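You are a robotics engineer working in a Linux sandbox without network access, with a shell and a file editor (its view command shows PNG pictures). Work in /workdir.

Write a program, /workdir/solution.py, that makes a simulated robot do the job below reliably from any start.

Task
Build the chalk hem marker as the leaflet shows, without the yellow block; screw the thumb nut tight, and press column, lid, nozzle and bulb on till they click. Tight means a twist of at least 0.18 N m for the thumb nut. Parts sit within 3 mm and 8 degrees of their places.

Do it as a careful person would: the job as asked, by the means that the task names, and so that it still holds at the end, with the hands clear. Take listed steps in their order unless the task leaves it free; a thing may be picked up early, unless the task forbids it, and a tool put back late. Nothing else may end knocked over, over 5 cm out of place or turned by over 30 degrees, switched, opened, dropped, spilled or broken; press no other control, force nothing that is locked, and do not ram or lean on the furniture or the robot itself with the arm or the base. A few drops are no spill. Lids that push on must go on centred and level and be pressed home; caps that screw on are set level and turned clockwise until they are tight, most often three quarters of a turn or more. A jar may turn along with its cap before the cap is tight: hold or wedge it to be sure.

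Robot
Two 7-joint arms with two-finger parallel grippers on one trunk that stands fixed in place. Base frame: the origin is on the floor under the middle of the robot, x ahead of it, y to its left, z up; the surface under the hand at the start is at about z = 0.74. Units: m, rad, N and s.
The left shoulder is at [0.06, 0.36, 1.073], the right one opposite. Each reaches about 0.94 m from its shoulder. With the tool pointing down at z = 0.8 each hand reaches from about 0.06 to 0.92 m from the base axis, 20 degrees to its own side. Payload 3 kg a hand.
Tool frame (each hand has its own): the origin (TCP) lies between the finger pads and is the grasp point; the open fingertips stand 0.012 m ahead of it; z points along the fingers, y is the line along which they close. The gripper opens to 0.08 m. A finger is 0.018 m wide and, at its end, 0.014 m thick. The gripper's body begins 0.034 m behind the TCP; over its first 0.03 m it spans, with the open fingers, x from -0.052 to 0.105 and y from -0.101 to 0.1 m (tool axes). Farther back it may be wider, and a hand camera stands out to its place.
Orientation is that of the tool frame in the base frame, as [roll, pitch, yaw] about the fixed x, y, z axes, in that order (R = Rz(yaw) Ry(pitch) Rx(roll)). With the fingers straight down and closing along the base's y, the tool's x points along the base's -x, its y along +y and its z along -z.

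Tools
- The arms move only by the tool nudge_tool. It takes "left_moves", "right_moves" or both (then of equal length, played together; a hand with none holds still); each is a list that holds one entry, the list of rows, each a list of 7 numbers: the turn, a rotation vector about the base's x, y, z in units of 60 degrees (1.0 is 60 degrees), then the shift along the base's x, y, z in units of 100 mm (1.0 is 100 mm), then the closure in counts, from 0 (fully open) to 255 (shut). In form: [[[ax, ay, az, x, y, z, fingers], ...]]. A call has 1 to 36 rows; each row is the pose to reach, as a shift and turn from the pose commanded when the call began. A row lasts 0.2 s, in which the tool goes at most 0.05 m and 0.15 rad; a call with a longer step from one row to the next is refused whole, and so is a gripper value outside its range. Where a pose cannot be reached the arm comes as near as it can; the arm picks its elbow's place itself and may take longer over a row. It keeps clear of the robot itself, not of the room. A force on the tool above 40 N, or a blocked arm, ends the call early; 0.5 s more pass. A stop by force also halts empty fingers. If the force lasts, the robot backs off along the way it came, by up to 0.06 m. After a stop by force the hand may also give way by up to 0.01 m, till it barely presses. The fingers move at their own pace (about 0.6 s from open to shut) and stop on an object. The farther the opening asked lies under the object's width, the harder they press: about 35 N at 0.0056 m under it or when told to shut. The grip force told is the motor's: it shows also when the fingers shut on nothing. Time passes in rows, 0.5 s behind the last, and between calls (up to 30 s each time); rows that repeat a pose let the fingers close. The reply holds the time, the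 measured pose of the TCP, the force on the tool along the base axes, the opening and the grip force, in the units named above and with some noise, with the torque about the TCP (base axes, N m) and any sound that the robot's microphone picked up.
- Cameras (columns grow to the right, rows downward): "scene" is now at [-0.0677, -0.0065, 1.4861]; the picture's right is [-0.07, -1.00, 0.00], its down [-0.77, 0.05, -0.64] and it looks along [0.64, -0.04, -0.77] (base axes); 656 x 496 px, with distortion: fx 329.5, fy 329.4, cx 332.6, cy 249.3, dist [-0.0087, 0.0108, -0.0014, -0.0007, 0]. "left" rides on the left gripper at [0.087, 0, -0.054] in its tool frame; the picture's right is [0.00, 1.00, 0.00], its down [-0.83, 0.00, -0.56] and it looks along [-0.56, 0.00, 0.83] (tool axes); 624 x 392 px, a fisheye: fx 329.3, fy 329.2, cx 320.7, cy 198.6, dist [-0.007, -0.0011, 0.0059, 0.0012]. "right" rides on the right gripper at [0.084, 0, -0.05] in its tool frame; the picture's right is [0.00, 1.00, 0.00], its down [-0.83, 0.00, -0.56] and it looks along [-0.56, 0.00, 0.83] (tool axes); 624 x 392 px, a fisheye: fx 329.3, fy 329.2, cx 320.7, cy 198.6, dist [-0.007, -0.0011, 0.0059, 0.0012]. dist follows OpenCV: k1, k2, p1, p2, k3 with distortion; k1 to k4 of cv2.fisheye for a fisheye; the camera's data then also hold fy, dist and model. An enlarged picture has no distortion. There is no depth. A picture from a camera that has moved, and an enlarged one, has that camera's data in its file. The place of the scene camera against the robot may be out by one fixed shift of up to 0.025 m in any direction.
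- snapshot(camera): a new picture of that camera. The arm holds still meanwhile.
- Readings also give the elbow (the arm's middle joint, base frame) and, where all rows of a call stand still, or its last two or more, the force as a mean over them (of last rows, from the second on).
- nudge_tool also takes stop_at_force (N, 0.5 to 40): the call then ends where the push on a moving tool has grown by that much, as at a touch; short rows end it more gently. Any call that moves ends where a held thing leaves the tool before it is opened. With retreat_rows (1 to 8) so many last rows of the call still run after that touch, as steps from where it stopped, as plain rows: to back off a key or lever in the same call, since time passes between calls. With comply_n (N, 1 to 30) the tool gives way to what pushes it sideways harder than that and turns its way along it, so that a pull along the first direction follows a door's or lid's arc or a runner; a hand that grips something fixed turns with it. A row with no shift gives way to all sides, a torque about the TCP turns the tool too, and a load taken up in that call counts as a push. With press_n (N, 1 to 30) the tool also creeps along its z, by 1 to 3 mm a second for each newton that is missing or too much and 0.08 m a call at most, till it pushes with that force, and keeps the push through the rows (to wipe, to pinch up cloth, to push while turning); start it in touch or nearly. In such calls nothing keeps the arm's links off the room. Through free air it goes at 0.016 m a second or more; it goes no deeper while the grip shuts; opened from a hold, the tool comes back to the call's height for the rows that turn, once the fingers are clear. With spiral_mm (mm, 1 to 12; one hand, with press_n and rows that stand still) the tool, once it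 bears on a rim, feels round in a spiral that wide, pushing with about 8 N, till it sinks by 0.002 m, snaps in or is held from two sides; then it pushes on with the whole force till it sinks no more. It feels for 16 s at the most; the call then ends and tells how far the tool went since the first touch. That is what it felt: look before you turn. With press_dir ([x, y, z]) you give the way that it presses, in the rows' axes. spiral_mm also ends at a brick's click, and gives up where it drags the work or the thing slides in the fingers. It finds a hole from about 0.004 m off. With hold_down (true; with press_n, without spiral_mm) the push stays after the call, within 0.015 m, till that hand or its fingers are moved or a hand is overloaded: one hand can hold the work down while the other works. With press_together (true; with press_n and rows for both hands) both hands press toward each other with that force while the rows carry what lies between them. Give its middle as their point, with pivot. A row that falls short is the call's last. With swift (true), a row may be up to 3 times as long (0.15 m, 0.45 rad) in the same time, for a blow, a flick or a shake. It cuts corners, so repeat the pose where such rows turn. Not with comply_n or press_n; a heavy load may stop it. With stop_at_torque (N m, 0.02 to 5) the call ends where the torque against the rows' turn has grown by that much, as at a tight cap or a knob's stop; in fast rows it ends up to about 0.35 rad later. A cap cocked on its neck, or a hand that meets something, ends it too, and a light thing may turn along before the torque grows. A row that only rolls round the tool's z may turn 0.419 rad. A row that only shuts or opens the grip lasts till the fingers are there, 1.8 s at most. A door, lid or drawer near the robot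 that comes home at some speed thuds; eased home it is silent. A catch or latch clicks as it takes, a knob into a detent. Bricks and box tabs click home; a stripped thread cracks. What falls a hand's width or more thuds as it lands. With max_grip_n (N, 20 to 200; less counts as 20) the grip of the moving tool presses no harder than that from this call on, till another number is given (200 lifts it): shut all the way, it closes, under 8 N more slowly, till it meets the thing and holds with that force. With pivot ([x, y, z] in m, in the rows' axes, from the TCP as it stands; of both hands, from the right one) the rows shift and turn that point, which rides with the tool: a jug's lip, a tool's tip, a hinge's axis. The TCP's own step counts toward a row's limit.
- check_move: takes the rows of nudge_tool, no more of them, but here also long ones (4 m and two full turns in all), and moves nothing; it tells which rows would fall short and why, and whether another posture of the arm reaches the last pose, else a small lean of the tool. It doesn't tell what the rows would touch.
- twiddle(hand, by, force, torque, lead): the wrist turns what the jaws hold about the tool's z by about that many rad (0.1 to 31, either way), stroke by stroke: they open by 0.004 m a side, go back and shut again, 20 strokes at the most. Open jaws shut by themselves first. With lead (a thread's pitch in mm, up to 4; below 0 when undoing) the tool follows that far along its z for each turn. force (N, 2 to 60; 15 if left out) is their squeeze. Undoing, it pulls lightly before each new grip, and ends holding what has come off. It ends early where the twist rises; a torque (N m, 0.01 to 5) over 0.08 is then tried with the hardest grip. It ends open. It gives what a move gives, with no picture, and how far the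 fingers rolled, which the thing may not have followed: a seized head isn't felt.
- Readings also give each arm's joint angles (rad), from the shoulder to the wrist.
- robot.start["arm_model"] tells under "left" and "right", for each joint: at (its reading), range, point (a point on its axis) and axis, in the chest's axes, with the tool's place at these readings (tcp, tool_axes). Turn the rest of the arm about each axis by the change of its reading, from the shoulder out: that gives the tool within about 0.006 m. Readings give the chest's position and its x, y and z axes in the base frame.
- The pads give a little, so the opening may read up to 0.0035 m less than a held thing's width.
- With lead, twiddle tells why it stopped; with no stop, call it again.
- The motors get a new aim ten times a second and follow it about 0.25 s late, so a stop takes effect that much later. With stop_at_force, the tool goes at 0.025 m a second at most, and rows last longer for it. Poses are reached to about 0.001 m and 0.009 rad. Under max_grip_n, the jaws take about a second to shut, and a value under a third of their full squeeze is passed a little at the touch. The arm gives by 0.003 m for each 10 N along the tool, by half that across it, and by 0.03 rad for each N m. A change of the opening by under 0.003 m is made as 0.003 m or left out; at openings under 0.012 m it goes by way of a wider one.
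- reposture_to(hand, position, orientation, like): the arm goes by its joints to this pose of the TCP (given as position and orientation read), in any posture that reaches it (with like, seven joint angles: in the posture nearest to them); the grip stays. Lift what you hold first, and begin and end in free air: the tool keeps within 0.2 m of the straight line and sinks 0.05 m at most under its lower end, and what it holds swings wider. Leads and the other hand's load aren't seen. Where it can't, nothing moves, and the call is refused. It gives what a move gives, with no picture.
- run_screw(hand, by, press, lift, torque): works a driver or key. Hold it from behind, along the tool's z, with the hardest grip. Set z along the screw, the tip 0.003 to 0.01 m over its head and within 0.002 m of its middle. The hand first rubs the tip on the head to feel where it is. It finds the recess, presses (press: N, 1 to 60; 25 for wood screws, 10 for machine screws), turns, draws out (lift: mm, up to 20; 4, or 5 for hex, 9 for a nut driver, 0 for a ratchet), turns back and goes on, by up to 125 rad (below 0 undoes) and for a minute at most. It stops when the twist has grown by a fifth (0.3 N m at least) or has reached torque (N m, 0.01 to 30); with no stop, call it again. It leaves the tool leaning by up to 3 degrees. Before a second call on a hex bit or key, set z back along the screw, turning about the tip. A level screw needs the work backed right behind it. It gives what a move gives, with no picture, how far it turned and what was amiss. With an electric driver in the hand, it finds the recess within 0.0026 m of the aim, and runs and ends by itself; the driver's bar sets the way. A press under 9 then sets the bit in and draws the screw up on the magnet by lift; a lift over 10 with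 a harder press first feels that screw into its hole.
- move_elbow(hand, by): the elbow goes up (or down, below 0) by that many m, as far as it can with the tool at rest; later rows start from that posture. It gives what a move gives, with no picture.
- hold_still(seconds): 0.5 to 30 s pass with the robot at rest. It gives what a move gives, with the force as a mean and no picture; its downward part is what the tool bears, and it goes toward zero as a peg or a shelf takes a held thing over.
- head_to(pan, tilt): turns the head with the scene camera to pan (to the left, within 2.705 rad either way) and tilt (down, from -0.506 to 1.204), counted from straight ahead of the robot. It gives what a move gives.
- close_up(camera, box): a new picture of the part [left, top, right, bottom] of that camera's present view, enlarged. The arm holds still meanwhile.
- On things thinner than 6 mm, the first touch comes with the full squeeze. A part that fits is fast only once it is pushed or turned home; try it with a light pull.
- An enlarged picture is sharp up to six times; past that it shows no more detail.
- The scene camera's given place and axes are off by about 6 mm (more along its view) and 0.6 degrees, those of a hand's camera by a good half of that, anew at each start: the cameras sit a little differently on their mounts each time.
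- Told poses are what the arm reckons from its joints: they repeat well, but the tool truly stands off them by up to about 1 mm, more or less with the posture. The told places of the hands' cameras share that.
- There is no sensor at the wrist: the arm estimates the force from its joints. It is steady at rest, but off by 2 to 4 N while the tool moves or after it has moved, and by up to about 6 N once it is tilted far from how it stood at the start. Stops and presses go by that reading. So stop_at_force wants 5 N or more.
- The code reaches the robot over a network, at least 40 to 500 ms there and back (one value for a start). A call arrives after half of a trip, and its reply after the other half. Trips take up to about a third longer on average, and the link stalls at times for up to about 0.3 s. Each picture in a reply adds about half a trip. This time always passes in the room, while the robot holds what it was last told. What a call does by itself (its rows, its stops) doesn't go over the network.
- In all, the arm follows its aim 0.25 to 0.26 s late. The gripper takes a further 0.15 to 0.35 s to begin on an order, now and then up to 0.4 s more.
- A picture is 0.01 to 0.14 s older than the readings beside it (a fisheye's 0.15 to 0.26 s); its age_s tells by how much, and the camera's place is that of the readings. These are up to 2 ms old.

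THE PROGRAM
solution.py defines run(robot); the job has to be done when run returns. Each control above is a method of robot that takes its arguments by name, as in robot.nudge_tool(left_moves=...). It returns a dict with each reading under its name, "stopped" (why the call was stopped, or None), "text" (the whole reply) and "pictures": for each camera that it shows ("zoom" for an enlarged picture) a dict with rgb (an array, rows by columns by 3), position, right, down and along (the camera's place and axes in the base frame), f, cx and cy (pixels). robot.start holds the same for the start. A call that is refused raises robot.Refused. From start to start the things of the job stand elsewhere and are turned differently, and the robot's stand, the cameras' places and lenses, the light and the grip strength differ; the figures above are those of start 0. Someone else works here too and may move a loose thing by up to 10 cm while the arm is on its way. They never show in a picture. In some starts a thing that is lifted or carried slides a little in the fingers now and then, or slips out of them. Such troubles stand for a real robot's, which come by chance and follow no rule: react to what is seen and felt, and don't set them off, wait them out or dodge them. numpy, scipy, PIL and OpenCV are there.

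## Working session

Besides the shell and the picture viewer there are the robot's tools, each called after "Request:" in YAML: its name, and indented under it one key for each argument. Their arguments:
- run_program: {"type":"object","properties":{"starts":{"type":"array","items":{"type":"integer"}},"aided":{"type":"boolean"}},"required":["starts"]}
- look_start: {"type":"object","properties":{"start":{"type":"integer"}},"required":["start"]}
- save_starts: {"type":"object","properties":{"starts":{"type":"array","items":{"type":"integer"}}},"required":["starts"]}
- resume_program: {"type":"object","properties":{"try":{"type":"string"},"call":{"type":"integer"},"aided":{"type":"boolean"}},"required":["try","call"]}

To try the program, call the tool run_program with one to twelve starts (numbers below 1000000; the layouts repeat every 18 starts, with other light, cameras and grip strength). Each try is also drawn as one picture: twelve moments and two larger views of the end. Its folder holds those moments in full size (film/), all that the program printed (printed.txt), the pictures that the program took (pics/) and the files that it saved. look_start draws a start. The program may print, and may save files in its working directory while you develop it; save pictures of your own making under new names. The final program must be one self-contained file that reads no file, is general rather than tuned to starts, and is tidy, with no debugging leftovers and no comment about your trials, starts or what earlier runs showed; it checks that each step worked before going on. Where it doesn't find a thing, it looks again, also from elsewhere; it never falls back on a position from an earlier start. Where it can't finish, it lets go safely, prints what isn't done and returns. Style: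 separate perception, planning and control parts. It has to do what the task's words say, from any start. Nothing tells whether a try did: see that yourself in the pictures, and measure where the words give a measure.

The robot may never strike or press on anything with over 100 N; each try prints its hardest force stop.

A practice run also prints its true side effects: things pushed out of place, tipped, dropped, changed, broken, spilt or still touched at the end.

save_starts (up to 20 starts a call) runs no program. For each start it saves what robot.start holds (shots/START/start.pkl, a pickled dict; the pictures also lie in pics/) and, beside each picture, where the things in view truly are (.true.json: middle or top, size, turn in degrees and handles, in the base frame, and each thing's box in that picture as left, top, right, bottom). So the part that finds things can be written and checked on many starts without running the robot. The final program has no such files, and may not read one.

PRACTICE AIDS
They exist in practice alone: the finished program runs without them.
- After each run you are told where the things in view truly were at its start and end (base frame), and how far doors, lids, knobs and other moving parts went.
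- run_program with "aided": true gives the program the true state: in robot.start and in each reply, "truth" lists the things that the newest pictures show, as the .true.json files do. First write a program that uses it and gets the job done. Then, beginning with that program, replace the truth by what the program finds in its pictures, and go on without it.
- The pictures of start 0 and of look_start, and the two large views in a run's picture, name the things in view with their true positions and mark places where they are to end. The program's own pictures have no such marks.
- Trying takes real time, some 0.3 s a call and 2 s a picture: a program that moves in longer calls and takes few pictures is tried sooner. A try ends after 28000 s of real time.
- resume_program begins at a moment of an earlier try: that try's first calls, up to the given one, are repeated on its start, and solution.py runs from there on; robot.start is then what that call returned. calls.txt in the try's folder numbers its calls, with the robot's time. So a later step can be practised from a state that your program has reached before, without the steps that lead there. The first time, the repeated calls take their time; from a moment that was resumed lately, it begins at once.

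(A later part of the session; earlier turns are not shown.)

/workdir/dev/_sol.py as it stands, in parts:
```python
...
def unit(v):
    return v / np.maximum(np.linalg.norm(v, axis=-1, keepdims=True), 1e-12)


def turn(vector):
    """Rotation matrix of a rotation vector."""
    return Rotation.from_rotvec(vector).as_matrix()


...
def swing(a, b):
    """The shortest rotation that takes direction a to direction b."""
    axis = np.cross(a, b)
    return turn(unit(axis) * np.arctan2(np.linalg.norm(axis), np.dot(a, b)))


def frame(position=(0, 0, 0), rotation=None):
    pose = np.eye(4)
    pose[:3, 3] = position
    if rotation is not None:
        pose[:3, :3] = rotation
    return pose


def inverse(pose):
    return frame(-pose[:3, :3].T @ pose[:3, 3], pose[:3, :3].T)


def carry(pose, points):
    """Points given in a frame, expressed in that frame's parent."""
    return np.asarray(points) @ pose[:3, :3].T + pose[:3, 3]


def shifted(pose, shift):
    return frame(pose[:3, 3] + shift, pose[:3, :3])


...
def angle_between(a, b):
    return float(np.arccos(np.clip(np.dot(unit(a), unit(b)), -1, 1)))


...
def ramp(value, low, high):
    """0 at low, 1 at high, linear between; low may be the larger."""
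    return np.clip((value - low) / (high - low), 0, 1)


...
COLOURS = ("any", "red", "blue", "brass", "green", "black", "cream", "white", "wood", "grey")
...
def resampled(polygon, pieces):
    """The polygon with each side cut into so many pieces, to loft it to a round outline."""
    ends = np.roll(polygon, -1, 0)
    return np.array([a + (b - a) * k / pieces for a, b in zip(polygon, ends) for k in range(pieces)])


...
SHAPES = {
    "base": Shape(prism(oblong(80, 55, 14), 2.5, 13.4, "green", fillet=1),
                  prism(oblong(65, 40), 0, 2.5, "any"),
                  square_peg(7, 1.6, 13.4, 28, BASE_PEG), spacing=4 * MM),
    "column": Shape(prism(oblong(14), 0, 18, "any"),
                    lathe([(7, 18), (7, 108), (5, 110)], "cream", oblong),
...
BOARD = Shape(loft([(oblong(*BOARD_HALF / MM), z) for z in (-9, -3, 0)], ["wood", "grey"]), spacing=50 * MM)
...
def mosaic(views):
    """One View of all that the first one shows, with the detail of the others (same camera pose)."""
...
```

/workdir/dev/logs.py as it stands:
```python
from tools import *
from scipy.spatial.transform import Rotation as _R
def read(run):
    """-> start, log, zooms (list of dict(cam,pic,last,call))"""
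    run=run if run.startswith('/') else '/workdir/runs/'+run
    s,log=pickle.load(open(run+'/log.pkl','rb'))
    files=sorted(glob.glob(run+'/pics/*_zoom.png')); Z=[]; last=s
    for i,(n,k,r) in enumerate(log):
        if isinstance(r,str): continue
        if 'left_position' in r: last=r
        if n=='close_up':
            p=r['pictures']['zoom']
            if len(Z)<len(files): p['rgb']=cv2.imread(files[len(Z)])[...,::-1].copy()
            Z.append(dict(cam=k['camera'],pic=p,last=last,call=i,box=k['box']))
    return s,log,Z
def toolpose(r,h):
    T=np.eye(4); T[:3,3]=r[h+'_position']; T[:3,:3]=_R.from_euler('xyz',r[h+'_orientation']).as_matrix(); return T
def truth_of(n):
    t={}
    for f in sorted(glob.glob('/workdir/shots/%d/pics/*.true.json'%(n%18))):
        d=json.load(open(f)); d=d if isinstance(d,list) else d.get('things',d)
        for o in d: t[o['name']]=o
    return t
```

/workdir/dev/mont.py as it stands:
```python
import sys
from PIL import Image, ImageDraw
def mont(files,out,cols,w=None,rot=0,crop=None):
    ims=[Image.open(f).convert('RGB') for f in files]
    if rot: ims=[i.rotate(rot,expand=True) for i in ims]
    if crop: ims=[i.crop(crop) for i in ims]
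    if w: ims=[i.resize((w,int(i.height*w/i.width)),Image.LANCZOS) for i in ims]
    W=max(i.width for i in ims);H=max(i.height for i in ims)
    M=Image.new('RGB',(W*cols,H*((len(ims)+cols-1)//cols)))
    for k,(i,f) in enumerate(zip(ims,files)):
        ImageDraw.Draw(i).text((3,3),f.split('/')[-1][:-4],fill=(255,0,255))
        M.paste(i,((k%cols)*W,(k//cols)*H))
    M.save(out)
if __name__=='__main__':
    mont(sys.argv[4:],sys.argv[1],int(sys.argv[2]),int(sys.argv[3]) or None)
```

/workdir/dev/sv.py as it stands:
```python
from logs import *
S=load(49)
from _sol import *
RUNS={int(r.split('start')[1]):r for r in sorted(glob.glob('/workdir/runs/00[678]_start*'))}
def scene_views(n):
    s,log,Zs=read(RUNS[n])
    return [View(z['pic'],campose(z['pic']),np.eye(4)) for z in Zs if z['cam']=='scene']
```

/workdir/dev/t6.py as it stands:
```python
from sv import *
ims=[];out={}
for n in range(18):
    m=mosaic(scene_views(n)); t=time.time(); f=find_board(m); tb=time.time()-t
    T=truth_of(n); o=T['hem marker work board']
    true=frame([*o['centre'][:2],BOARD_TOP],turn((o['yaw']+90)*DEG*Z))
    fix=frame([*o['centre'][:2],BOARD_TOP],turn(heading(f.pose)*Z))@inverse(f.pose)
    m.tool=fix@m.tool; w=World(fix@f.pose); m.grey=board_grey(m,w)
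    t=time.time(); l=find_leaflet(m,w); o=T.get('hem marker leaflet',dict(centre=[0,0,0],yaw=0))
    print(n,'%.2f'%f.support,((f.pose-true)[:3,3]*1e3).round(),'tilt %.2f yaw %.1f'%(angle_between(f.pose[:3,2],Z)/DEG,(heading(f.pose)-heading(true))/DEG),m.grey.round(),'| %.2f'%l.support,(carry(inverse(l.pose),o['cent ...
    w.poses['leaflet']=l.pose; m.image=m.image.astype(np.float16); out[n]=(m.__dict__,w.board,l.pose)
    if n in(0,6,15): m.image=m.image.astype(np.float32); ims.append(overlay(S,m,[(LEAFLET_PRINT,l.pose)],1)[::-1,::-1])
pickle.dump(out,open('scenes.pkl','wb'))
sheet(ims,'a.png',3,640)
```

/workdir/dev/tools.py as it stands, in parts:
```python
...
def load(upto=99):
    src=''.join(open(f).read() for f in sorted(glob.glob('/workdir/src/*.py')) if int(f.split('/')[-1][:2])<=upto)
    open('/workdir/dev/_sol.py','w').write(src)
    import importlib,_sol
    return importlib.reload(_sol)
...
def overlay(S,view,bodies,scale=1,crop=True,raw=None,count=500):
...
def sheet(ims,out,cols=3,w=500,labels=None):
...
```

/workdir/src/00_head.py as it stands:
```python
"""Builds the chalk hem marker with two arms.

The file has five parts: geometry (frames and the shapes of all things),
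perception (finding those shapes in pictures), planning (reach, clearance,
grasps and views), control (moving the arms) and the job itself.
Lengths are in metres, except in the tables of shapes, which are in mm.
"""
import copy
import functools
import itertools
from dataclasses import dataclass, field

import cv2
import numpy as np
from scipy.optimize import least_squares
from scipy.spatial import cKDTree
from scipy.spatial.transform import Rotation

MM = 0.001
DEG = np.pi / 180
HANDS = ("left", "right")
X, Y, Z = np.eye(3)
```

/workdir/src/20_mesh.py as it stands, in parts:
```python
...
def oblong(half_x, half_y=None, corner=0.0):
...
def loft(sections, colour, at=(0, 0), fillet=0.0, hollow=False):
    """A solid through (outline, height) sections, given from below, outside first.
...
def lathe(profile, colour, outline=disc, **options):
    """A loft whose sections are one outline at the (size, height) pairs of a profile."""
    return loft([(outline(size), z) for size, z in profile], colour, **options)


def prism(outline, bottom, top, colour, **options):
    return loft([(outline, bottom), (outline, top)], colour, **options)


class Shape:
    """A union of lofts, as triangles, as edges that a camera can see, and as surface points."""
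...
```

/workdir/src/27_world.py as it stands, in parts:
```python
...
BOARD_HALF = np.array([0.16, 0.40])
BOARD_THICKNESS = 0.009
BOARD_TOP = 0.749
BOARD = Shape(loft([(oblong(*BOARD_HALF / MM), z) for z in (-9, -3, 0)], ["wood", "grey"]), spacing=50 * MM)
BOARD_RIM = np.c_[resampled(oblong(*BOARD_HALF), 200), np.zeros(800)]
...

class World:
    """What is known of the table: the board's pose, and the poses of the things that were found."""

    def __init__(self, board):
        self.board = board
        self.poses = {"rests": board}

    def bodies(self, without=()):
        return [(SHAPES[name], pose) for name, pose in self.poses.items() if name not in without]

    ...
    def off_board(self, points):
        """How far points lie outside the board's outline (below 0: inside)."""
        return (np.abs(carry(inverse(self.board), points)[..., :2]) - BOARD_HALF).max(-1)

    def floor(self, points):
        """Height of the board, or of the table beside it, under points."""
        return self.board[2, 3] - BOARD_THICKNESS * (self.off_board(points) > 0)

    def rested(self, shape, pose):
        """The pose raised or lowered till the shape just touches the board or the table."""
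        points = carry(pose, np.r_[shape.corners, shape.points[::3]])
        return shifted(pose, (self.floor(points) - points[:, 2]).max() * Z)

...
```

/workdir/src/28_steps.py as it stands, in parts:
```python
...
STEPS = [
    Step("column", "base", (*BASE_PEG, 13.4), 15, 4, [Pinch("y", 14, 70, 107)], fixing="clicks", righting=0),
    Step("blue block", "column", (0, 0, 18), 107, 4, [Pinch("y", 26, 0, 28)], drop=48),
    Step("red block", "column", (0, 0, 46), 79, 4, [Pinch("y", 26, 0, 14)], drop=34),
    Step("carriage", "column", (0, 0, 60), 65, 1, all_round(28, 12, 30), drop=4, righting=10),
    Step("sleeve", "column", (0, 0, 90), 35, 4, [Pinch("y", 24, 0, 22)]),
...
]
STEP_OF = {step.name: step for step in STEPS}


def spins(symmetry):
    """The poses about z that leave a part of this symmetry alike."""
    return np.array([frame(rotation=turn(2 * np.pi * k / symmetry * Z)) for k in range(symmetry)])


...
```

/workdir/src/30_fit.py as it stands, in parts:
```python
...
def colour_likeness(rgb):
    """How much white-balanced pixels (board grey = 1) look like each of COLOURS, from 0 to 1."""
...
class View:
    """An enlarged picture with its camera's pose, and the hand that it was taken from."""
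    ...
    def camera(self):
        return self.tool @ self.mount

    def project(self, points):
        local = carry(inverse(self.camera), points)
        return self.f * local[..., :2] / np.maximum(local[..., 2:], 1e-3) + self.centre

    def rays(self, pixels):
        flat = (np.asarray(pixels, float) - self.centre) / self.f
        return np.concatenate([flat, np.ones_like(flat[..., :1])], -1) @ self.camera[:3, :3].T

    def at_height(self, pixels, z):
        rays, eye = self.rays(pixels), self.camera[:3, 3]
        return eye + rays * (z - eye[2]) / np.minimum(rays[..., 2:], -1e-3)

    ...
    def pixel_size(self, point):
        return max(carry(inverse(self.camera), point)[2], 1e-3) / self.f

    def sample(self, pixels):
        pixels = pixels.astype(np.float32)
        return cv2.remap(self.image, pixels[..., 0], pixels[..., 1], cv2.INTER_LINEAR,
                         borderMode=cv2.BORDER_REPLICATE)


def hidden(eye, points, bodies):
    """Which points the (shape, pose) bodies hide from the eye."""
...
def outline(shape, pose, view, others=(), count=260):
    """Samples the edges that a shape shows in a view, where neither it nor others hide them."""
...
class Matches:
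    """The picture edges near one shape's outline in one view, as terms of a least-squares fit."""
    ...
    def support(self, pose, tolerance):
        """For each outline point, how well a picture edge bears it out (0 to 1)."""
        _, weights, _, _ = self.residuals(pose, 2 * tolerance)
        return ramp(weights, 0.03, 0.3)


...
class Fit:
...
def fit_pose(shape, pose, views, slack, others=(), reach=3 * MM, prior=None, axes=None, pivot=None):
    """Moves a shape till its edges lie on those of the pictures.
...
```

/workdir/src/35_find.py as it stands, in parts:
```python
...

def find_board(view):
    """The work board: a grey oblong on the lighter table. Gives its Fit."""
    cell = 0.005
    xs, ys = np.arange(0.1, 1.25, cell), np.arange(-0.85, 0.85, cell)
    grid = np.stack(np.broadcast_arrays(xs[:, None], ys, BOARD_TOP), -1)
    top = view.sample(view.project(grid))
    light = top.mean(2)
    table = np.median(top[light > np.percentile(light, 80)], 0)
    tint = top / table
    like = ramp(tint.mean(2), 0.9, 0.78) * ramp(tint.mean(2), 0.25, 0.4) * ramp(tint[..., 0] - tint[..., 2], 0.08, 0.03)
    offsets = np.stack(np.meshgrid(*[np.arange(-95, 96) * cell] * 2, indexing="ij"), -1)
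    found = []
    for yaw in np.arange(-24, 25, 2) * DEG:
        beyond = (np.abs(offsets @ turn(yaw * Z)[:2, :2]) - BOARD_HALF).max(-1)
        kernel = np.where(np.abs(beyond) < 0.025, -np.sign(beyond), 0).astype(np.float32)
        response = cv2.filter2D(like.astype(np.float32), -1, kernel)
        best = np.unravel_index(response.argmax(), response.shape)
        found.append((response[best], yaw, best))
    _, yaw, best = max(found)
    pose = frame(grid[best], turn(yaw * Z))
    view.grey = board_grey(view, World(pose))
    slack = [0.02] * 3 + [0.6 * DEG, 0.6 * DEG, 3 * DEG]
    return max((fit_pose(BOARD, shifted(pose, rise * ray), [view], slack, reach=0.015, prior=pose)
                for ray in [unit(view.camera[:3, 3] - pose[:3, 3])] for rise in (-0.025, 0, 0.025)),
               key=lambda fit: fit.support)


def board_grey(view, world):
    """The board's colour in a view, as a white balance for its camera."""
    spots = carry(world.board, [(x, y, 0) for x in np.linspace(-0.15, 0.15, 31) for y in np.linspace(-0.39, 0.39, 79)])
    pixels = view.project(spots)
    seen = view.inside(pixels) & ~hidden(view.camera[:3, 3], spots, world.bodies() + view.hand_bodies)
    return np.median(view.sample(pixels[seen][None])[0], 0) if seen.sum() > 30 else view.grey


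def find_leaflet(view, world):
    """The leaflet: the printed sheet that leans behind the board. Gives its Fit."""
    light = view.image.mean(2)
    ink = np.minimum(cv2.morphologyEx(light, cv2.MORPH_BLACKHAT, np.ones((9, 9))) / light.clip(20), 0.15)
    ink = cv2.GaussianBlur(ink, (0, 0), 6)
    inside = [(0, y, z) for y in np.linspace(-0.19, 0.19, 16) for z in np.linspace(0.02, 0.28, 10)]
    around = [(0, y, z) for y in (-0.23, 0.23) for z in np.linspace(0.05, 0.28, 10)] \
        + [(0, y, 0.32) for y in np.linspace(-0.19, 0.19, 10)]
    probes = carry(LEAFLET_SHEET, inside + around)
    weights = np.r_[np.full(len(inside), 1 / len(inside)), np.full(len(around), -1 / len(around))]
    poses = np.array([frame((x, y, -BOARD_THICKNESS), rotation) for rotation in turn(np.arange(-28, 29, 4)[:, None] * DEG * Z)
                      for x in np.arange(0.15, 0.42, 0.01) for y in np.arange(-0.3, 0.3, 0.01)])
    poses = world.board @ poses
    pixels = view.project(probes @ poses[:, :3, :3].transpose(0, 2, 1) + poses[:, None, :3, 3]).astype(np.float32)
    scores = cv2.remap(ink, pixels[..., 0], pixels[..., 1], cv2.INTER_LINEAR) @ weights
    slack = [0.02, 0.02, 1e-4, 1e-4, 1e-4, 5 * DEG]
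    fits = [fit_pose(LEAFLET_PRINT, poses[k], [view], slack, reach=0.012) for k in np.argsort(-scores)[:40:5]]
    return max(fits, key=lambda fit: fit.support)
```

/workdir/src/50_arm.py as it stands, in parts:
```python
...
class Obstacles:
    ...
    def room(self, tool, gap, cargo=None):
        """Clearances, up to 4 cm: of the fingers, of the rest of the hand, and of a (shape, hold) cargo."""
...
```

View /workdir/dev/a.png

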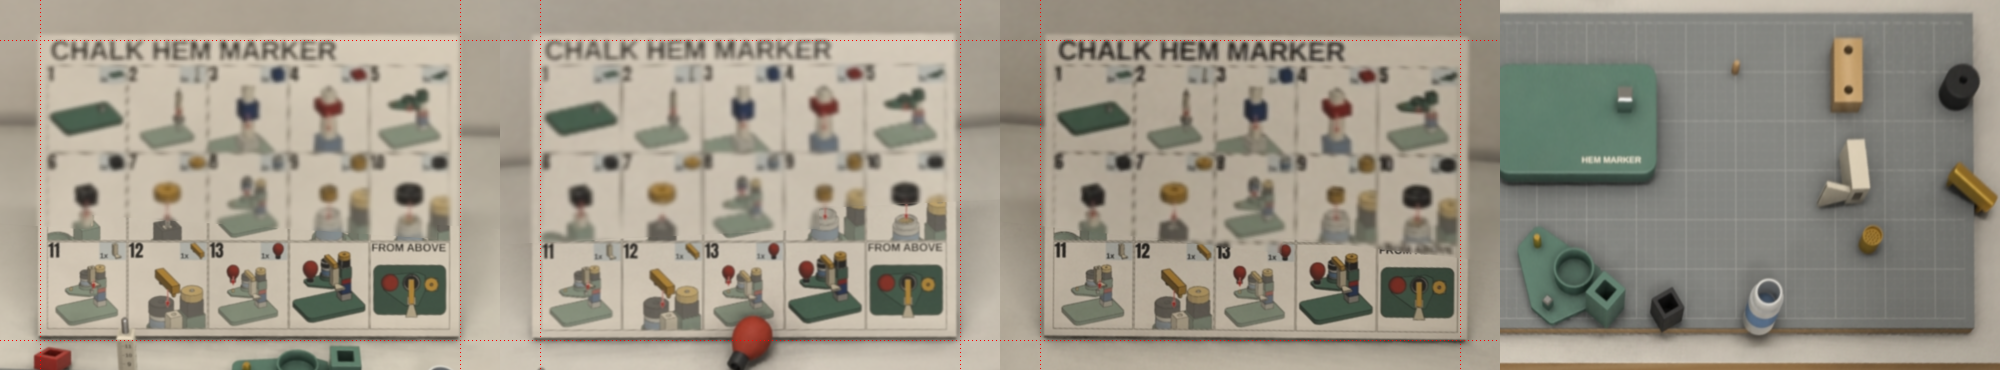

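```bash
cd /workdir && python3 - <<'EOF'
p='/workdir/src/27_world.py'; s=open(p).read()
a=s.index('BOARD = Shape'); b=s.index('class World')
s=s[:a]+'''BOARD = Shape(prism(oblong(*BOARD_HALF / MM), -BOARD_THICKNESS / MM, 0, "grey"), spacing=50 * MM)
BOARD_RIM = np.c_[resampled(oblong(*BOARD_HALF), 200), np.zeros(800)]
SHAPES["rests"] = Shape(prism(oblong(32, 14), 0, 12, "wood", at=(90, -270)),
                        lathe([(3.5, 0), (3.5, 9)], "wood", at=(92, -160)))

# The leaflet leans back on its stand: origin on the table under its lower edge, x away from the robot.
LEAFLET_SHEET = frame(rotation=turn(30 * DEG * Y))
LEAFLET_COLUMNS = np.linspace(-201.5, 201.5, 6) * MM      # the lines between its panels, on the sheet
LEAFLET_ROWS = np.linspace(12, 274, 4) * MM
SHAPES["leaflet"] = Shape(loft([(oblong(96, 210) + (96, 0), 0), (oblong(3, 210) + (156, 0), 265)], "any"),
                          spacing=7 * MM)


'''+s[b:]
s=s.replace('''        """Height of the board, or of the table beside it, under points."""
        return self.board[2, 3] - BOARD_THICKNESS * (self.off_board(points) > 0)
''','''        """Height of the board, or of the table beside it, under points."""
        return self.board[2, 3] - BOARD_THICKNESS * (self.off_board(points) > 0)
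''')
open(p,'w').write(s)

p='/workdir/src/35_find.py'; s=open(p).read()
s=s.replace('''    view.grey = board_grey(view, World(pose))
''','''    view.grey = board_grey(view, World(pose))
    view = without_lines(view, 7)
''')
s=s.replace('''def find_board(view):''','''def without_lines(view, width):
    """The view without light lines thinner than so many pixels, such as the board's grid."""
    plain = copy.copy(view)
    plain.image = cv2.morphologyEx(view.image, cv2.MORPH_OPEN, np.ones((width, width)))
    return plain


def find_board(view):''')
a=s.index('def find_leaflet')
s=s[:a]+'''def find_leaflet(view, world):
    """The leaflet's pose, by its print and then by the lines between its panels, and how well they show."""
    light = view.image.mean(2)
    ink = np.minimum(cv2.morphologyEx(light, cv2.MORPH_BLACKHAT, np.ones((9, 9))) / light.clip(20), 0.15) / 0.15

    def best_pose(around, xs, ys, yaws, blur, inked, blank):
        poses = around @ np.array([frame((x, y, 0), rotation) for rotation in turn(yaws[:, None] * DEG * Z)
                                   for x in xs for y in ys])
        probes = carry(LEAFLET_SHEET, inked + blank)
        pixels = view.project(probes @ poses[:, :3, :3].transpose(0, 2, 1) + poses[:, None, :3, 3]).astype(np.float32)
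        seen = cv2.remap(cv2.GaussianBlur(ink, (0, 0), blur), pixels[..., 0], pixels[..., 1], cv2.INTER_LINEAR)
        scores = seen[:, :len(inked)].mean(1) - seen[:, len(inked):].mean(1)
        return poses[scores.argmax()], scores.max()

    def lines(off):
        return [(0, y + off, z) for y in LEAFLET_COLUMNS for z in np.linspace(0.02, 0.27, 14)] \\
            + [(0, y, z + off) for z in LEAFLET_ROWS for y in np.linspace(-0.195, 0.195, 22)]

    inside = [(0, y, z) for y in np.linspace(-0.2, 0.2, 16) for z in np.linspace(0.015, 0.29, 10)]
    around = [(0, y, z) for y in (-0.225, 0.225) for z in np.linspace(0.05, 0.29, 10)] \\
        + [(0, y, 0.32) for y in np.linspace(-0.2, 0.2, 10)]
    pose, _ = best_pose(shifted(world.board, -BOARD_THICKNESS * Z), np.arange(0.15, 0.42, 0.01),
                        np.arange(-0.3, 0.3, 0.01), np.arange(-28, 29, 4), 6, inside, around)
    steps = np.arange(-30, 31, 2) * MM
    return best_pose(pose, steps, steps, np.arange(-8, 8.1, 0.7), 1.2, lines(0), lines(5 * MM) + lines(-5 * MM))


@functools.lru_cache(None)
def attitudes(name):
    """The rotations in which a part can rest on a level top, in steps of yaw; upright ones first."""
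    shape, symmetry = SHAPES[name], SYMMETRY[name]
    hull = ConvexHull(shape.corners)
    planes = hull.equations
    depth = -(planes[:, :3] @ shape.points.mean(0) + planes[:, 3])
    feet = shape.points.mean(0) + depth[:, None] * planes[:, :3]
    stable = np.flatnonzero((feet @ planes[:, :3].T + planes[:, 3]).max(1) < 1e-7)
    downs = [-Z]
    for down in planes[stable[np.argsort(depth[stable])], :3]:
        alike = spins(symmetry)[:, :3, :3] @ down
        if name in TWO_WAY_UP:
            alike = np.r_[alike, alike * (1, 1, -1)]
        if (alike @ np.array(downs).T).max() < np.cos(14 * DEG):
            downs.append(down)
    count = 4 * int(np.clip(shape.radius / (4 * MM), 5, 9))
    rotations = []
    for down in downs:
        lay = turn(np.pi * X) if down[2] > 0.999 else swing(down, -Z)
        yaws = np.arange(count) * 2 * np.pi / count
        if abs(down[2]) > 0.999:
            yaws = yaws[:max(count // symmetry, 1)]
        rotations += [turn(yaw * Z) @ lay for yaw in yaws]
    return rotations


@dataclass
class Sighting:
    name: str
    pose: np.ndarray
    score: float


def rate(name, pose, view, others=()):
    """How well a picture bears out a part at a pose, from 0 to 1: by its edges, and by its colours."""
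    shape = SHAPES[name]
    size = view.pixel_size(carry(pose, shape.middle))
    matches = Matches(shape, pose, view, others, max(3.0, 0.6 * MM / size))
    eye = view.camera[:3, 3]
    pick = np.flatnonzero((np.sum(shape.point_normals * unit(carry(inverse(pose), eye) - shape.points), 1) > 0.2)
                          & (shape.point_colours > 0))
    pick = pick[::len(pick) // 150 + 1]
    points = carry(pose, shape.points[pick] + 0.3 * MM * shape.point_normals[pick])
    pixels = view.project(points)
    seen = view.inside(pixels) & ~hidden(eye, points, [(shape, pose), *others, *view.hand_bodies])
    if matches.count < 15 or seen.sum() < 0.15 * len(pick):
        return 0.0
    likeness = colour_likeness(view.sample(pixels[seen][None]) / view.grey)[0]
    fill = likeness[np.arange(seen.sum()), shape.point_colours[pick[seen]]].mean()
    line = matches.line
    beside = line.pixels + line.normals * max(2.5, 1.5 * MM / size)
    beside_points = eye + view.rays(beside) * size * view.f * 1.5
    free = line.rim & ~hidden(eye, beside_points, [(shape, pose), *others, *view.hand_bodies])
    spill = 0.0
    if free.any():
        likeness = colour_likeness(view.sample(beside[free][None]) / view.grey)[0]
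        spill = likeness[:, COLOURS.index(MAIN_COLOUR[name])].mean() * (MAIN_COLOUR[name] != "cream")
    return float(matches.support(pose, max(1.0, 0.2 * MM / size)).mean() * np.sqrt(fill) * (1 - spill))


class Finder:
    """Looks for loose parts in one view: colour suggests places, templates poses, and fits decide."""

    CELL = 1.2 * MM     # the size of a pixel in the coarse search
    SLIDE = 14          # how many of them a template slides each way

    def __init__(self, view, world, without=()):
        self.view, self.world = view, world
        self.known = world.bodies(without)
        middle = view.at_height(view.size / 2, world.board[2, 3])
        self.zoom = min(view.pixel_size(middle) / self.CELL, 1.0) if view.size.max() < 1000 else 0.65
        image = cv2.resize(view.image, None, fx=self.zoom, fy=self.zoom, interpolation=cv2.INTER_AREA)
        self.likeness = colour_likeness(image / view.grey)
        plain = cv2.morphologyEx(image, cv2.MORPH_OPEN, np.ones((3, 3))) / view.grey
        dx, dy = (cv2.Sobel(plain, -1, k, 1 - k, scale=0.125) for k in (1, 0))
        slopes = np.array([np.linalg.norm(dx * np.cos(a) + dy * np.sin(a), axis=2) for a in np.arange(8) * np.pi / 8])
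        strongest = slopes.max(0)
        edges = (slopes / (strongest + 1e-6)) ** 4 * strongest / (strongest + 0.04) * (strongest > 0.012)
        edges = np.array([cv2.GaussianBlur(channel, (0, 0), 0.9) for channel in edges])
        self.maps = np.concatenate([edges, self.likeness.transpose(2, 0, 1)])
        self.open = self._open_ground()
        self.busy = cv2.dilate(((strongest > 0.04) & self.open).astype(np.uint8), np.ones((7, 7)))

    def _open_ground(self):
        """The pixels that show the table and nothing that is known already."""
        mask = np.zeros(self.likeness.shape[:2], np.uint8)
        rows, columns = np.indices(mask.shape)
        ground = carry(inverse(self.world.board),
                       self.view.at_height(np.dstack([columns, rows]) / self.zoom, self.world.board[2, 3]))
        mask[(ground[..., 0] > -0.195) & (ground[..., 0] < 0.5) & (np.abs(ground[..., 1]) < 0.56)] = 1
        for shape, pose in self.known + self.view.hand_bodies:
            corners = carry(pose, shape.triangles)
            ahead = (carry(inverse(self.view.camera), corners)[..., 2] > 0.01).all(1)
            for triangle in (self.view.project(corners[ahead]) * self.zoom).round().astype(np.int32):
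                cv2.fillConvexPoly(mask, triangle, 0)
        self.rim = cv2.dilate((np.abs(self.world.off_board(carry(self.world.board, ground)) - 0.002) < 0.006)
                              .astype(np.uint8), np.ones((3, 3))) > 0
        return cv2.erode(mask, np.ones((5, 5))) > 0

    def seeds(self, name, count):
        """Pixels about which the part's colour gathers."""
        shape, colour = SHAPES[name], COLOURS.index(MAIN_COLOUR[name])
        like = self.likeness[..., colour] * self.open
        if MAIN_COLOUR[name] == "cream":
            like = like * self.busy * ~self.rim
        like = cv2.morphologyEx(like, cv2.MORPH_OPEN, np.ones((3, 3)))
        spread = np.clip(0.4 * shape.radius / self.CELL, 4, 14)
        mass = cv2.GaussianBlur(like, (0, 0), spread)
        side = 2 * int(2.2 * spread) + 1
        peaks = np.argwhere((mass == cv2.dilate(mass, np.ones((side, side)))) & (mass > 0.1))
        peaks = peaks[np.argsort(-mass[tuple(peaks.T)])][:count]
        return peaks[:, ::-1] / self.zoom

    def guesses(self, name, pixel):
        """Resting poses that put the part's colour at a pixel; at the board's edge also tipped over it."""
        shape, world = SHAPES[name], self.world
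        tinted = shape.points[shape.point_colours == COLOURS.index(MAIN_COLOUR[name])].mean(0)
        for rotation in attitudes(name):
            height = (rotation @ tinted)[2] - (shape.corners @ rotation[2]).min()
            spot = self.view.at_height(pixel, world.board[2, 3] + height)
            tips = [np.eye(3)]
            if abs(world.off_board(spot)) < 0.7 * shape.radius + 5 * MM:
                local = carry(inverse(world.board), spot)[:2]
                axis = (np.abs(local) - BOARD_HALF).argmax()
                hinge = np.cross(Z, world.board[:3, axis] * np.sign(local[axis]))
                most = np.arcsin(min(BOARD_THICKNESS / shape.radius, 0.5))
                tips += [turn(angle * hinge) for angle in np.arange(most, 6 * DEG, -14 * DEG)]
            for tip in tips:
                pose = world.rested(shape, frame(spot - tip @ rotation @ tinted, tip @ rotation))
                yield self.on_ray(pose, tinted, pixel)

    def on_ray(self, pose, point, pixel):
        """The pose slid level till one of its points shows at a pixel."""
        now = carry(pose, point)
        return shifted(pose, self.view.at_height(pixel, now[2]) - now)

    def slid(self, name, pose, slide):
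        """The best score of the part's template near a pose, and the pose where it has it."""
        shape, view = SHAPES[name], self.view
        line = outline(shape, pose, view, count=45)
        front = (shape.point_normals @ unit(carry(inverse(pose), view.camera[:3, 3])) > 0.2) & (shape.point_colours > 0)
        pick = np.flatnonzero(front)[::front.sum() // 30 + 1]
        if len(line.pixels) < 12:
            return 0.0, pose
        channels = np.r_[np.round(np.arctan2(line.normals[:, 1], line.normals[:, 0]) * 8 / np.pi).astype(int) % 8,
                         8 + shape.point_colours[pick]]
        pixels = np.r_[line.pixels, view.project(carry(pose, shape.points[pick]))]
        columns, rows = ((pixels + 0.5) * self.zoom - 0.5).round().astype(int).T
        shifts = np.arange(-slide, slide + 1)
        values = self.maps[channels[:, None, None], np.clip(rows[:, None] + shifts, 0, self.maps.shape[1] - 1)[..., None],
                           np.clip(columns[:, None] + shifts, 0, self.maps.shape[2] - 1)[:, None]]
        weights = np.where(line.rim, 1.0, 0.5)
        scores = np.tensordot(weights / weights.sum(), values[:len(weights)], 1) * (0.2 + values[len(weights):].mean(0))
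        row, column = np.unravel_index(scores.argmax(), scores.shape)
        pixel = view.project(carry(pose, shape.middle)) + shifts[[column, row]] / self.zoom
        return scores[row, column], self.on_ray(pose, shape.middle, pixel)

    def sighting(self, name, pixel):
        """The best Sighting of a part near a pixel."""
        shape = SHAPES[name]
        slide = self.SLIDE + int(0.2 * shape.radius / self.CELL)
        ranked = sorted((self.slid(name, pose, slide) for pose in self.guesses(name, pixel)), key=lambda r: -r[0])
        found = []
        for score, pose in ranked[:5]:
            if score >= 0.8 * ranked[0][0]:
                pose = fit_resting(name, pose, [self.view], self.world, self.known)
                found.append(Sighting(name, pose, rate(name, pose, self.view, self.known) * poise(name, pose, self.world)))
        return max(found, key=lambda s: s.score)

    def search(self, names):
        """The best Sightings of the parts, no two in one place."""
        rivals = {name: sum(MAIN_COLOUR[name] == MAIN_COLOUR[other] for other in names) for name in names}
        found = [self.sighting(name, pixel) for name in names for pixel in self.seeds(name, rivals[name] + 2)]
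        self.all = found
        chosen = {}
        for sighting in sorted(found, key=lambda s: -s.score):
            if sighting.name not in chosen and sighting.score > SIGHTED and not any(
                    overlap(sighting, other) for other in chosen.values()):
                chosen[sighting.name] = sighting
        return chosen


SIGHTED = 0.35


def overlap(first, second):
    """Whether two Sightings claim the same room."""
    a, b = (carry(s.pose, SHAPES[s.name].points[::3]) for s in (first, second))
    return max(np.mean(cKDTree(p).query(q)[0] < 4 * MM) for p, q in ((a, b), (b, a))) > 0.25


def poise(name, pose, world):
    """How likely a part is to rest so, from 0.6 to 1."""
    shape = SHAPES[name]
    off = abs(world.rested(shape, pose)[2, 3] - pose[2, 3])
    return 1 - 0.4 * ramp(off, 3 * MM, 10 * MM)


def fit_resting(name, pose, views, world, others, reach=3 * MM):
    """Fits a loose part near a pose; away from the board's edge it must lie as flat as in that pose."""
    shape = SHAPES[name]
    at_edge = abs(world.off_board(carry(pose, shape.middle))) < shape.radius
    tip = 8 * DEG if at_edge else 1 * DEG
    slack = [5 * MM, 5 * MM, 2.5 * MM if at_edge else 1 * MM, tip, tip, 12 * DEG]
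    return fit_pose(shape, pose if at_edge else world.rested(shape, pose), views, slack, others, reach).pose


'''
open(p,'w').write(s)
p='/workdir/src/28_steps.py'; s=open(p).read()
s=s.replace('''STEP_OF = {step.name: step for step in STEPS}
''','''STEP_OF = {step.name: step for step in STEPS}
SYMMETRY = {"base": 1, "yellow block": 4, **{step.name: step.symmetry for step in STEPS}}
TWO_WAY_UP = ("blue block", "red block", "yellow block", "sleeve", "nut")
MAIN_COLOUR = {name: COLOURS[np.bincount(SHAPES[name].point_colours)[1:].argmax() + 1] for name in SYMMETRY}
MAIN_COLOUR["jar"] = "blue"
''')
open(p,'w').write(s)
EOF
sed -i 's/^from scipy.spatial import cKDTree/from scipy.spatial import ConvexHull, cKDTree/' src/00_head.py
cd dev && python3 - <<'EOF'
s=open('t6.py').read()
s=s.replace("l=find_leaflet(m,w);","lp,ls=find_leaflet(m,w); l=Fit(lp,ls);").replace("    if n in(0,6,15)","    if 0").replace("sheet(ims,'a.png',3,640)","")
open('t6.py','w').write(s)
EOF
python3 t6.py; python3 -c "
from sv import *
for n in SYMMETRY: print(n,MAIN_COLOUR[n],len(attitudes(n)),sorted({round(angle_between(r[:,2],Z)/DEG) for r in attitudes(n)}))"
```

```text
0 0.64 [-14.   3.  14.] tilt 1.21 yaw 0.3 [110. 111. 108.] | 0.26 [112.  -3. 133.] 0.4 0.2 1.3 s
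1 0.66 [  6. -16.  -7.] tilt 0.53 yaw 0.1 [117. 118. 114.] | 0.27 [-851. -132. -740.] -91.9 0.2 1.1 s
2 0.64 [-6. -5. 11.] tilt 1.08 yaw 0.2 [111. 113. 106.] | 0.16 [-793.  357. -740.] -75.9 0.2 1.0 s
3 0.61 [ 6. -7.  9.] tilt 0.82 yaw 0.6 [123. 124. 120.] | 0.29 [110.  -3. 133.] 1.2 0.2 0.8 s
4 0.57 [21.  3. 16.] tilt 0.88 yaw -0.5 [140. 138. 132.] | 0.12 [-778.  -80. -740.] -95.8 0.2 0.8 s
5 0.64 [  8. -12.   4.] tilt 1.06 yaw -0.3 [101. 104.  99.] | 0.28 [-898. -231. -740.] -103.3 0.2 1.0 s
6 0.64 [-3. -0. 15.] tilt 1.12 yaw 0.1 [118. 121. 115.] | 0.22 [-885.  -69. -740.] -98.9 0.2 0.9 s
7 0.66 [ 6. -4. -1.] tilt 0.53 yaw -0.5 [127. 126. 120.] | 0.27 [ 97.   4. 133.] -1.0 0.2 0.8 s
8 0.68 [-4. -8.  4.] tilt 0.61 yaw -0.3 [114. 113. 106.] | 0.28 [-810. -298. -740.] -96.9 0.2 1.1 s
9 0.65 [-6. 13. 11.] tilt 0.61 yaw 0.4 [132. 131. 125.] | 0.26 [ 97.  -2. 133.] -0.3 0.2 1.0 s
10 0.66 [17.  6. 12.] tilt 0.64 yaw -0.4 [126. 123. 114.] | 0.27 [-863.  -10. -740.] -91.9 0.2 0.8 s
11 0.66 [-0.  0. 11.] tilt 1.36 yaw 0.4 [132. 131. 127.] | 0.18 [ 92.  -3. 133.] 0.4 0.2 1.0 s
12 0.67 [18. 18. 10.] tilt 0.16 yaw 0.4 [130. 135. 131.] | 0.26 [110.  -3. 133.] -0.0 0.2 1.0 s
13 0.67 [14. 11.  6.] tilt 1.18 yaw -0.1 [108. 108. 105.] | 0.20 [-902. -111. -740.] -85.8 0.2 0.8 s
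14 0.61 [-10.   2.  15.] tilt 0.88 yaw -0.4 [113. 112. 105.] | 0.29 [111.   4. 133.] -1.2 0.2 1.0 s
15 0.67 [12. -1. 15.] tilt 1.04 yaw 0.1 [131. 126. 118.] | 0.27 [110.   1. 133.] 0.1 0.2 1.0 s
16 0.64 [18. -6.  8.] tilt 0.80 yaw 0.4 [121. 126. 126.] | 0.18 [-858.  416. -740.] -73.9 0.2 0.9 s
17 0.63 [ 2.  2. 15.] tilt 0.95 yaw 0.2 [129. 131. 128.] | 0.16 [ 93.  -1. 133.] 0.4 0.2 0.8 s
base green 216 [0, 90, 173]
yellow block brass 25 [0, 90]
column cream 54 [0, 94, 180]
blue block blue 25 [0, 90]
red block red 25 [0, 90]
carriage green 216 [0, 90, 110, 161, 169]
sleeve black 25 [0, 90]
nut brass 21 [0, 90]
jar blue 26 [0, 90, 180]
sieve brass 22 [0, 90, 180]
lid black 22 [0, 90, 180]
nozzle cream 192 [0, 90, 122, 180]
pipe brass 84 [0, 90, 180]
bulb red 58 [0, 72, 163, 180]
```

```bash
cd /workdir/dev && python3 - <<'EOF'
from sv import *
ims=[]
for n in (0,7):
    m=mosaic(scene_views(n)); f=find_board(m)
    im=overlay(S,m,[(BOARD,f.pose)],3,crop=False,count=1500)
    for c in [(-1,1),(1,1),(1,-1),(-1,-1),(-1,0)]:
        p=(m.project(carry(f.pose,np.r_[BOARD_HALF*c,0]))*3).astype(int)
        ims.append(im[p[1]-120:p[1]+120,p[0]-120:p[0]+120][::-1,::-1])
sheet(ims,'a.png',5,300)
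EOF
```

```text
(no output)
```

View /workdir/dev/a.png

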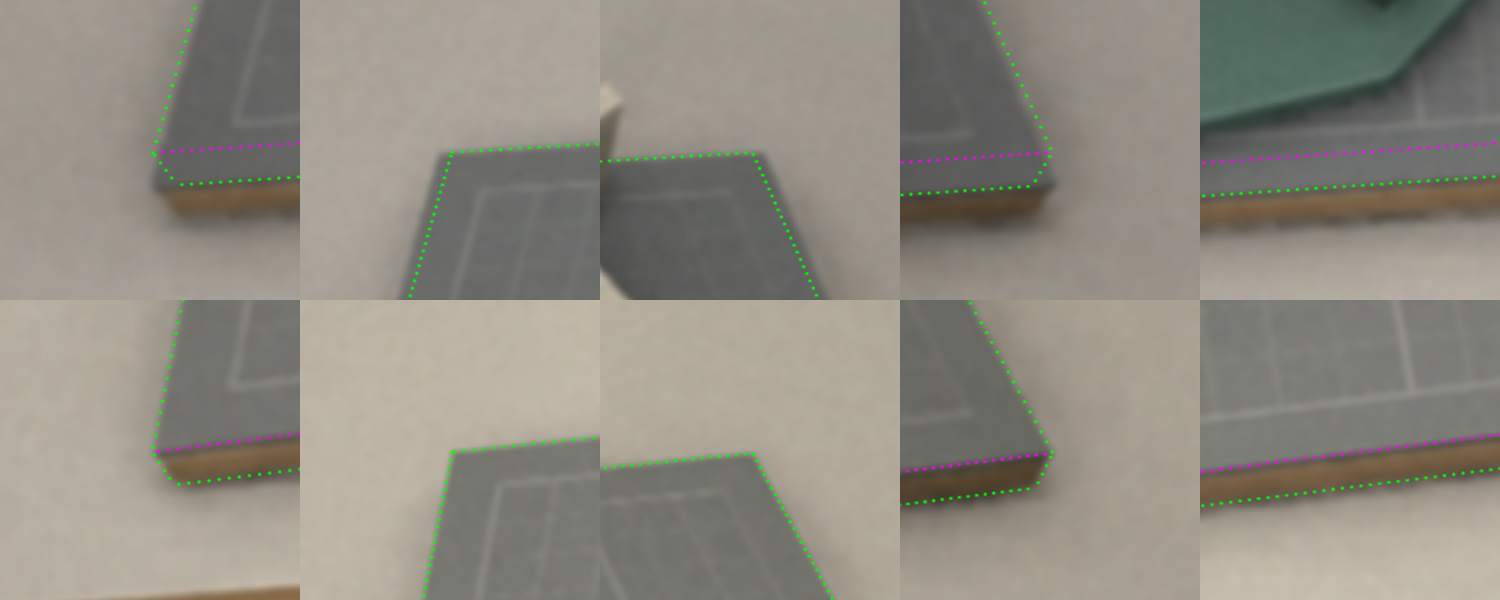

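```bash
cd /workdir && sed -i 's|BOARD = Shape(prism(oblong(\*BOARD_HALF / MM), -BOARD_THICKNESS / MM, 0, "grey"), spacing=50 \* MM)|BOARD = Shape(prism(oblong(*BOARD_HALF / MM), -0.2, 0, "grey"), spacing=50 * MM)|' src/27_world.py && cd dev && python3 t6.py | cut -c1-100
cat > t7.py <<'EOF'
from sv import *
from multiprocessing import Pool
NAMES={'hem marker base':'base','blue gauge block':'blue block','red gauge block':'red block','yellow gauge block':'yellow block','marker carriage':'carriage','top sleeve':'sleeve','chalk jar':'jar','chalk sieve':'sieve','feed pipe':'pipe','scale column':'column','thumb nut':'nut','jar lid':'lid','fan nozzle':'nozzle','puffer bulb':'bulb'}
D=pickle.load(open('scenes.pkl','rb'))
def getview(n):
    v=View.__new__(View); v.__dict__.update(D[n][0]); v.image=v.image.astype(np.float32); w=World(D[n][1]); w.poses['leaflet']=D[n][2]; return v,w
def job(n):
    cv2.setNumThreads(1)
    v,w=getview(n); t=time.time(); F=Finder(v,w); got=F.search(list(SYMMETRY)); T={NAMES[k]:o for k,o in truth_of(n).items() if k in NAMES}
    line='%d (%.0fs)'%(n,time.time()-t)
    for name in SYMMETRY:
        mid=lambda s:carry(s.pose,SHAPES[name].middle)
        wrong=max([s.score for s in F.all if s.name==name and np.linalg.norm(mid(s)-T[name]['centre'])>.02]+[0])
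        if name not in got: line+=' [%s MISSING %s]'%(name,[round(s.score,2) for s in F.all if s.name==name]); continue
        s=got[name]; e=np.linalg.norm(mid(s)-T[name]['centre'])*1e3; dt=angle_between(s.pose[:3,2],Z)/DEG-T[name]['tilt']
        bad=e>5 or abs(dt)>6 or s.score<.55 or wrong>s.score-.15
        if bad: line+=' [%s e%.0f dt%.0f %.2f/%.2f]'%(name,e,dt,s.score,wrong)
    print(line,flush=True)
    w.poses.update({k:s.pose for k,s in got.items()})
    return n,w.board,w.poses
if __name__=='__main__':
    ns=[int(a) for a in sys.argv[1:]] or range(18)
    try: W=pickle.load(open('worlds.pkl','rb'))
    except: W={}
    for n,b,p in Pool(2).map(job,ns): W[n]=(b,p)
    pickle.dump(W,open('worlds.pkl','wb'))
EOF
export OMP_NUM_THREADS=1 OPENBLAS_NUM_THREADS=1; python3 t7.py 0 1 2 3
```

```text
0 0.92 [-18.   3.  15.] tilt 0.44 yaw 0.3 [113. 113. 111.] | 0.26 [ 98.  -3. 133.] 0.4 0.2 1.4 s
1 0.92 [  7. -16.  -7.] tilt 0.54 yaw 0.1 [117. 118. 114.] | 0.27 [-851. -132. -740.] -91.9 0.2 1.1 
2 0.95 [-11.  -5.  13.] tilt 0.53 yaw 0.1 [113. 115. 108.] | 0.18 [-765.  372. -740.] -74.4 0.2 0.9 
3 0.87 [ 2. -7. 10.] tilt 0.31 yaw 0.5 [127. 127. 123.] | 0.30 [ 96.  -0. 133.] 0.4 0.2 0.8 s
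4 0.91 [ 9. -2. 26.] tilt 1.01 yaw -0.6 [145. 142. 135.] | 0.25 [-776.  -86. -740.] -95.9 0.2 1.0 s
5 0.95 [  2. -12.   5.] tilt 0.43 yaw -0.4 [103. 106. 101.] | 0.24 [-914. -223. -740.] -102.7 0.2 1.
6 0.88 [-7.  0. 15.] tilt 0.16 yaw 0.1 [120. 123. 117.] | 0.25 [-895.  -70. -740.] -98.9 0.2 0.8 s
7 0.93 [ 6. -4. -1.] tilt 0.54 yaw -0.5 [127. 126. 120.] | 0.27 [ 97.   4. 133.] -1.0 0.2 0.9 s
8 0.95 [-4. -8.  4.] tilt 0.63 yaw -0.3 [114. 113. 106.] | 0.28 [-810. -298. -740.] -96.9 0.2 1.0 s
9 0.92 [-6. 13. 11.] tilt 0.62 yaw 0.4 [132. 131. 125.] | 0.26 [ 97.  -2. 133.] -0.3 0.2 1.0 s
10 0.94 [12.  6. 13.] tilt 0.62 yaw -0.4 [129. 125. 117.] | 0.31 [-877.  -22. -740.] -92.6 0.2 0.8 s
11 0.93 [-5.  0. 12.] tilt 0.31 yaw 0.4 [134. 134. 129.] | 0.22 [ 98.  -2. 133.] -0.3 0.2 1.0 s
12 0.96 [15. 18. 10.] tilt 1.19 yaw 0.4 [132. 137. 134.] | 0.25 [ 97.  -4. 133.] 0.4 0.2 1.1 s
13 0.96 [ 9. 10.  7.] tilt 0.25 yaw -0.0 [110. 110. 107.] | 0.25 [-896. -133. -740.] -87.1 0.2 0.8 s
14 0.87 [-14.   2.  16.] tilt 0.45 yaw -0.4 [116. 115. 108.] | 0.26 [ 99.   5. 133.] -1.2 0.2 1.1 s
15 0.91 [ 8. -1. 16.] tilt 0.18 yaw 0.1 [133. 128. 120.] | 0.23 [ 97.  -2. 133.] 0.8 0.2 1.1 s
16 0.92 [13. -6.  9.] tilt 0.38 yaw 0.3 [123. 128. 128.] | 0.24 [-854.  411. -740.] -74.0 0.2 0.9 s
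17 0.97 [-3.  1. 16.] tilt 0.13 yaw 0.1 [133. 133. 131.] | 0.22 [ 96.  -0. 133.] 0.7 0.2 0.8 s
0 (9s) [carriage e6 dt3 0.68/0.13] [sleeve e8 dt90 0.41/0.36] [sieve e1 dt180 0.88/0.49] [nozzle e2 dt0 0.83/0.78]
1 (9s) [carriage e9 dt5 0.58/0.13] [sieve e1 dt180 0.83/0.37] [nozzle e2 dt-0 0.91/0.77]
2 (8s) [sieve e3 dt180 0.85/0.37]
3 (9s) [sleeve e1 dt2 0.70/0.57] [sieve e7 dt119 0.85/0.48] [lid e13 dt1 0.82/0.34] [nozzle e2 dt0 0.85/0.80]
```

```bash
cd /workdir && python3 - <<'EOF'
p='/workdir/src/35_find.py'; s=open(p).read()
s=s.replace('''    """How likely a part is to rest so, from 0.6 to 1."""
    shape = SHAPES[name]
    off = abs(world.rested(shape, pose)[2, 3] - pose[2, 3])
    return 1 - 0.4 * ramp(off, 3 * MM, 10 * MM)''','''    """How likely a part is to rest so: best on the ground, and rather not on its head."""
    off = abs(world.rested(SHAPES[name], pose)[2, 3] - pose[2, 3])
    return (1 - 0.4 * ramp(off, 3 * MM, 10 * MM)) * (1 - 0.12 * (pose[2, 2] < -0.5))''')
s=s.replace('''        ranked = sorted((self.slid(name, pose, slide) for pose in self.guesses(name, pixel)), key=lambda r: -r[0])
        found = []
        for score, pose in ranked[:5]:
            if score >= 0.8 * ranked[0][0]:
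''','''        ranked = sorted((self.slid(name, pose, slide) for pose in self.guesses(name, pixel)), key=lambda r: -r[0])
        upright = [entry for entry in ranked[5:] if entry[1][2, 2] > 0.8]
        found = []
        for score, pose in ranked[:5] + upright[:2]:
            if score >= 0.7 * ranked[0][0]:
''')
open(p,'w').write(s)
s=open('dev/t7.py').read()
s=s.replace("        if bad: line+=","""        if bad:
            for q in [s]+[q for q in F.all if q.name==name and q.score==wrong and wrong>s.score-.15]:
                cv2.imwrite('tmp/%02d_%s_%.2f.png'%(n,name.split()[0],q.score),cv2.resize(overlay(S,v,[(SHAPES[name],q.pose)],2,count=90),(200,200))[...,::-1])
        if bad: line+=""").replace("if __name__=='__main__':","if __name__=='__main__':\n    import os; os.system('rm -rf tmp; mkdir tmp')")
s+="    os.system('python3 mont.py a.png 10 190 tmp/*.png')\n"
open('dev/t7.py','w').write(s)
EOF
cd dev; export OMP_NUM_THREADS=1 OPENBLAS_NUM_THREADS=1; python3 t7.py | sort -n
```

```text
0 (10s) [carriage e6 dt3 0.68/0.13] [sleeve e8 dt90 0.41/0.36] [sieve e5 dt90 0.85/0.49] [nozzle e2 dt0 0.83/0.78]
1 (9s) [carriage e9 dt5 0.58/0.13]
2 (8s)
3 (10s) [sleeve e1 dt2 0.70/0.57] [sieve e7 dt119 0.85/0.48] [lid e13 dt1 0.82/0.34] [nozzle e2 dt0 0.85/0.80]
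4 (8s) [carriage e7 dt4 0.64/0.12] [sleeve e2 dt87 0.69/0.40] [nut e8 dt1 0.39/0.44] [nozzle e3 dt-0 0.94/0.82] [bulb e12 dt-22 0.66/0.20]
5 (9s) [carriage e8 dt4 0.72/0.12] [pipe e5 dt75 0.74/0.25]
6 (9s) [sieve e16 dt117 0.81/0.45]
7 (9s) [carriage e9 dt4 0.65/0.09] [bulb e3 dt-19 0.44/0.26]
8 (9s) [jar e6 dt3 0.85/0.27] [nozzle e1 dt0 0.99/0.87] [bulb e8 dt0 0.95/0.33]
9 (8s) [carriage MISSING [np.float64(0.14)]] [nozzle e2 dt0 0.90/0.77]
10 (9s) [nozzle e514 dt13 0.82/0.82]
11 (10s) [carriage e7 dt4 0.74/0.14] [nozzle e2 dt0 0.92/0.83] [pipe e2 dt8 0.77/0.26]
12 (9s) [nozzle e4 dt-0 0.85/0.79]
13 (9s) [nozzle e512 dt-84 0.83/0.83] [pipe e13 dt75 0.78/0.29]
14 (10s) [sieve e6 dt-0 0.85/0.47] [nozzle e6 dt0 0.95/0.79] [pipe e5 dt0 0.78/0.24]
15 (9s) [sleeve e2 dt-0 0.52/0.41]
16 (9s) [bulb e9 dt-22 0.83/0.24]
17 (9s) [nozzle e2 dt0 0.89/0.78]
```

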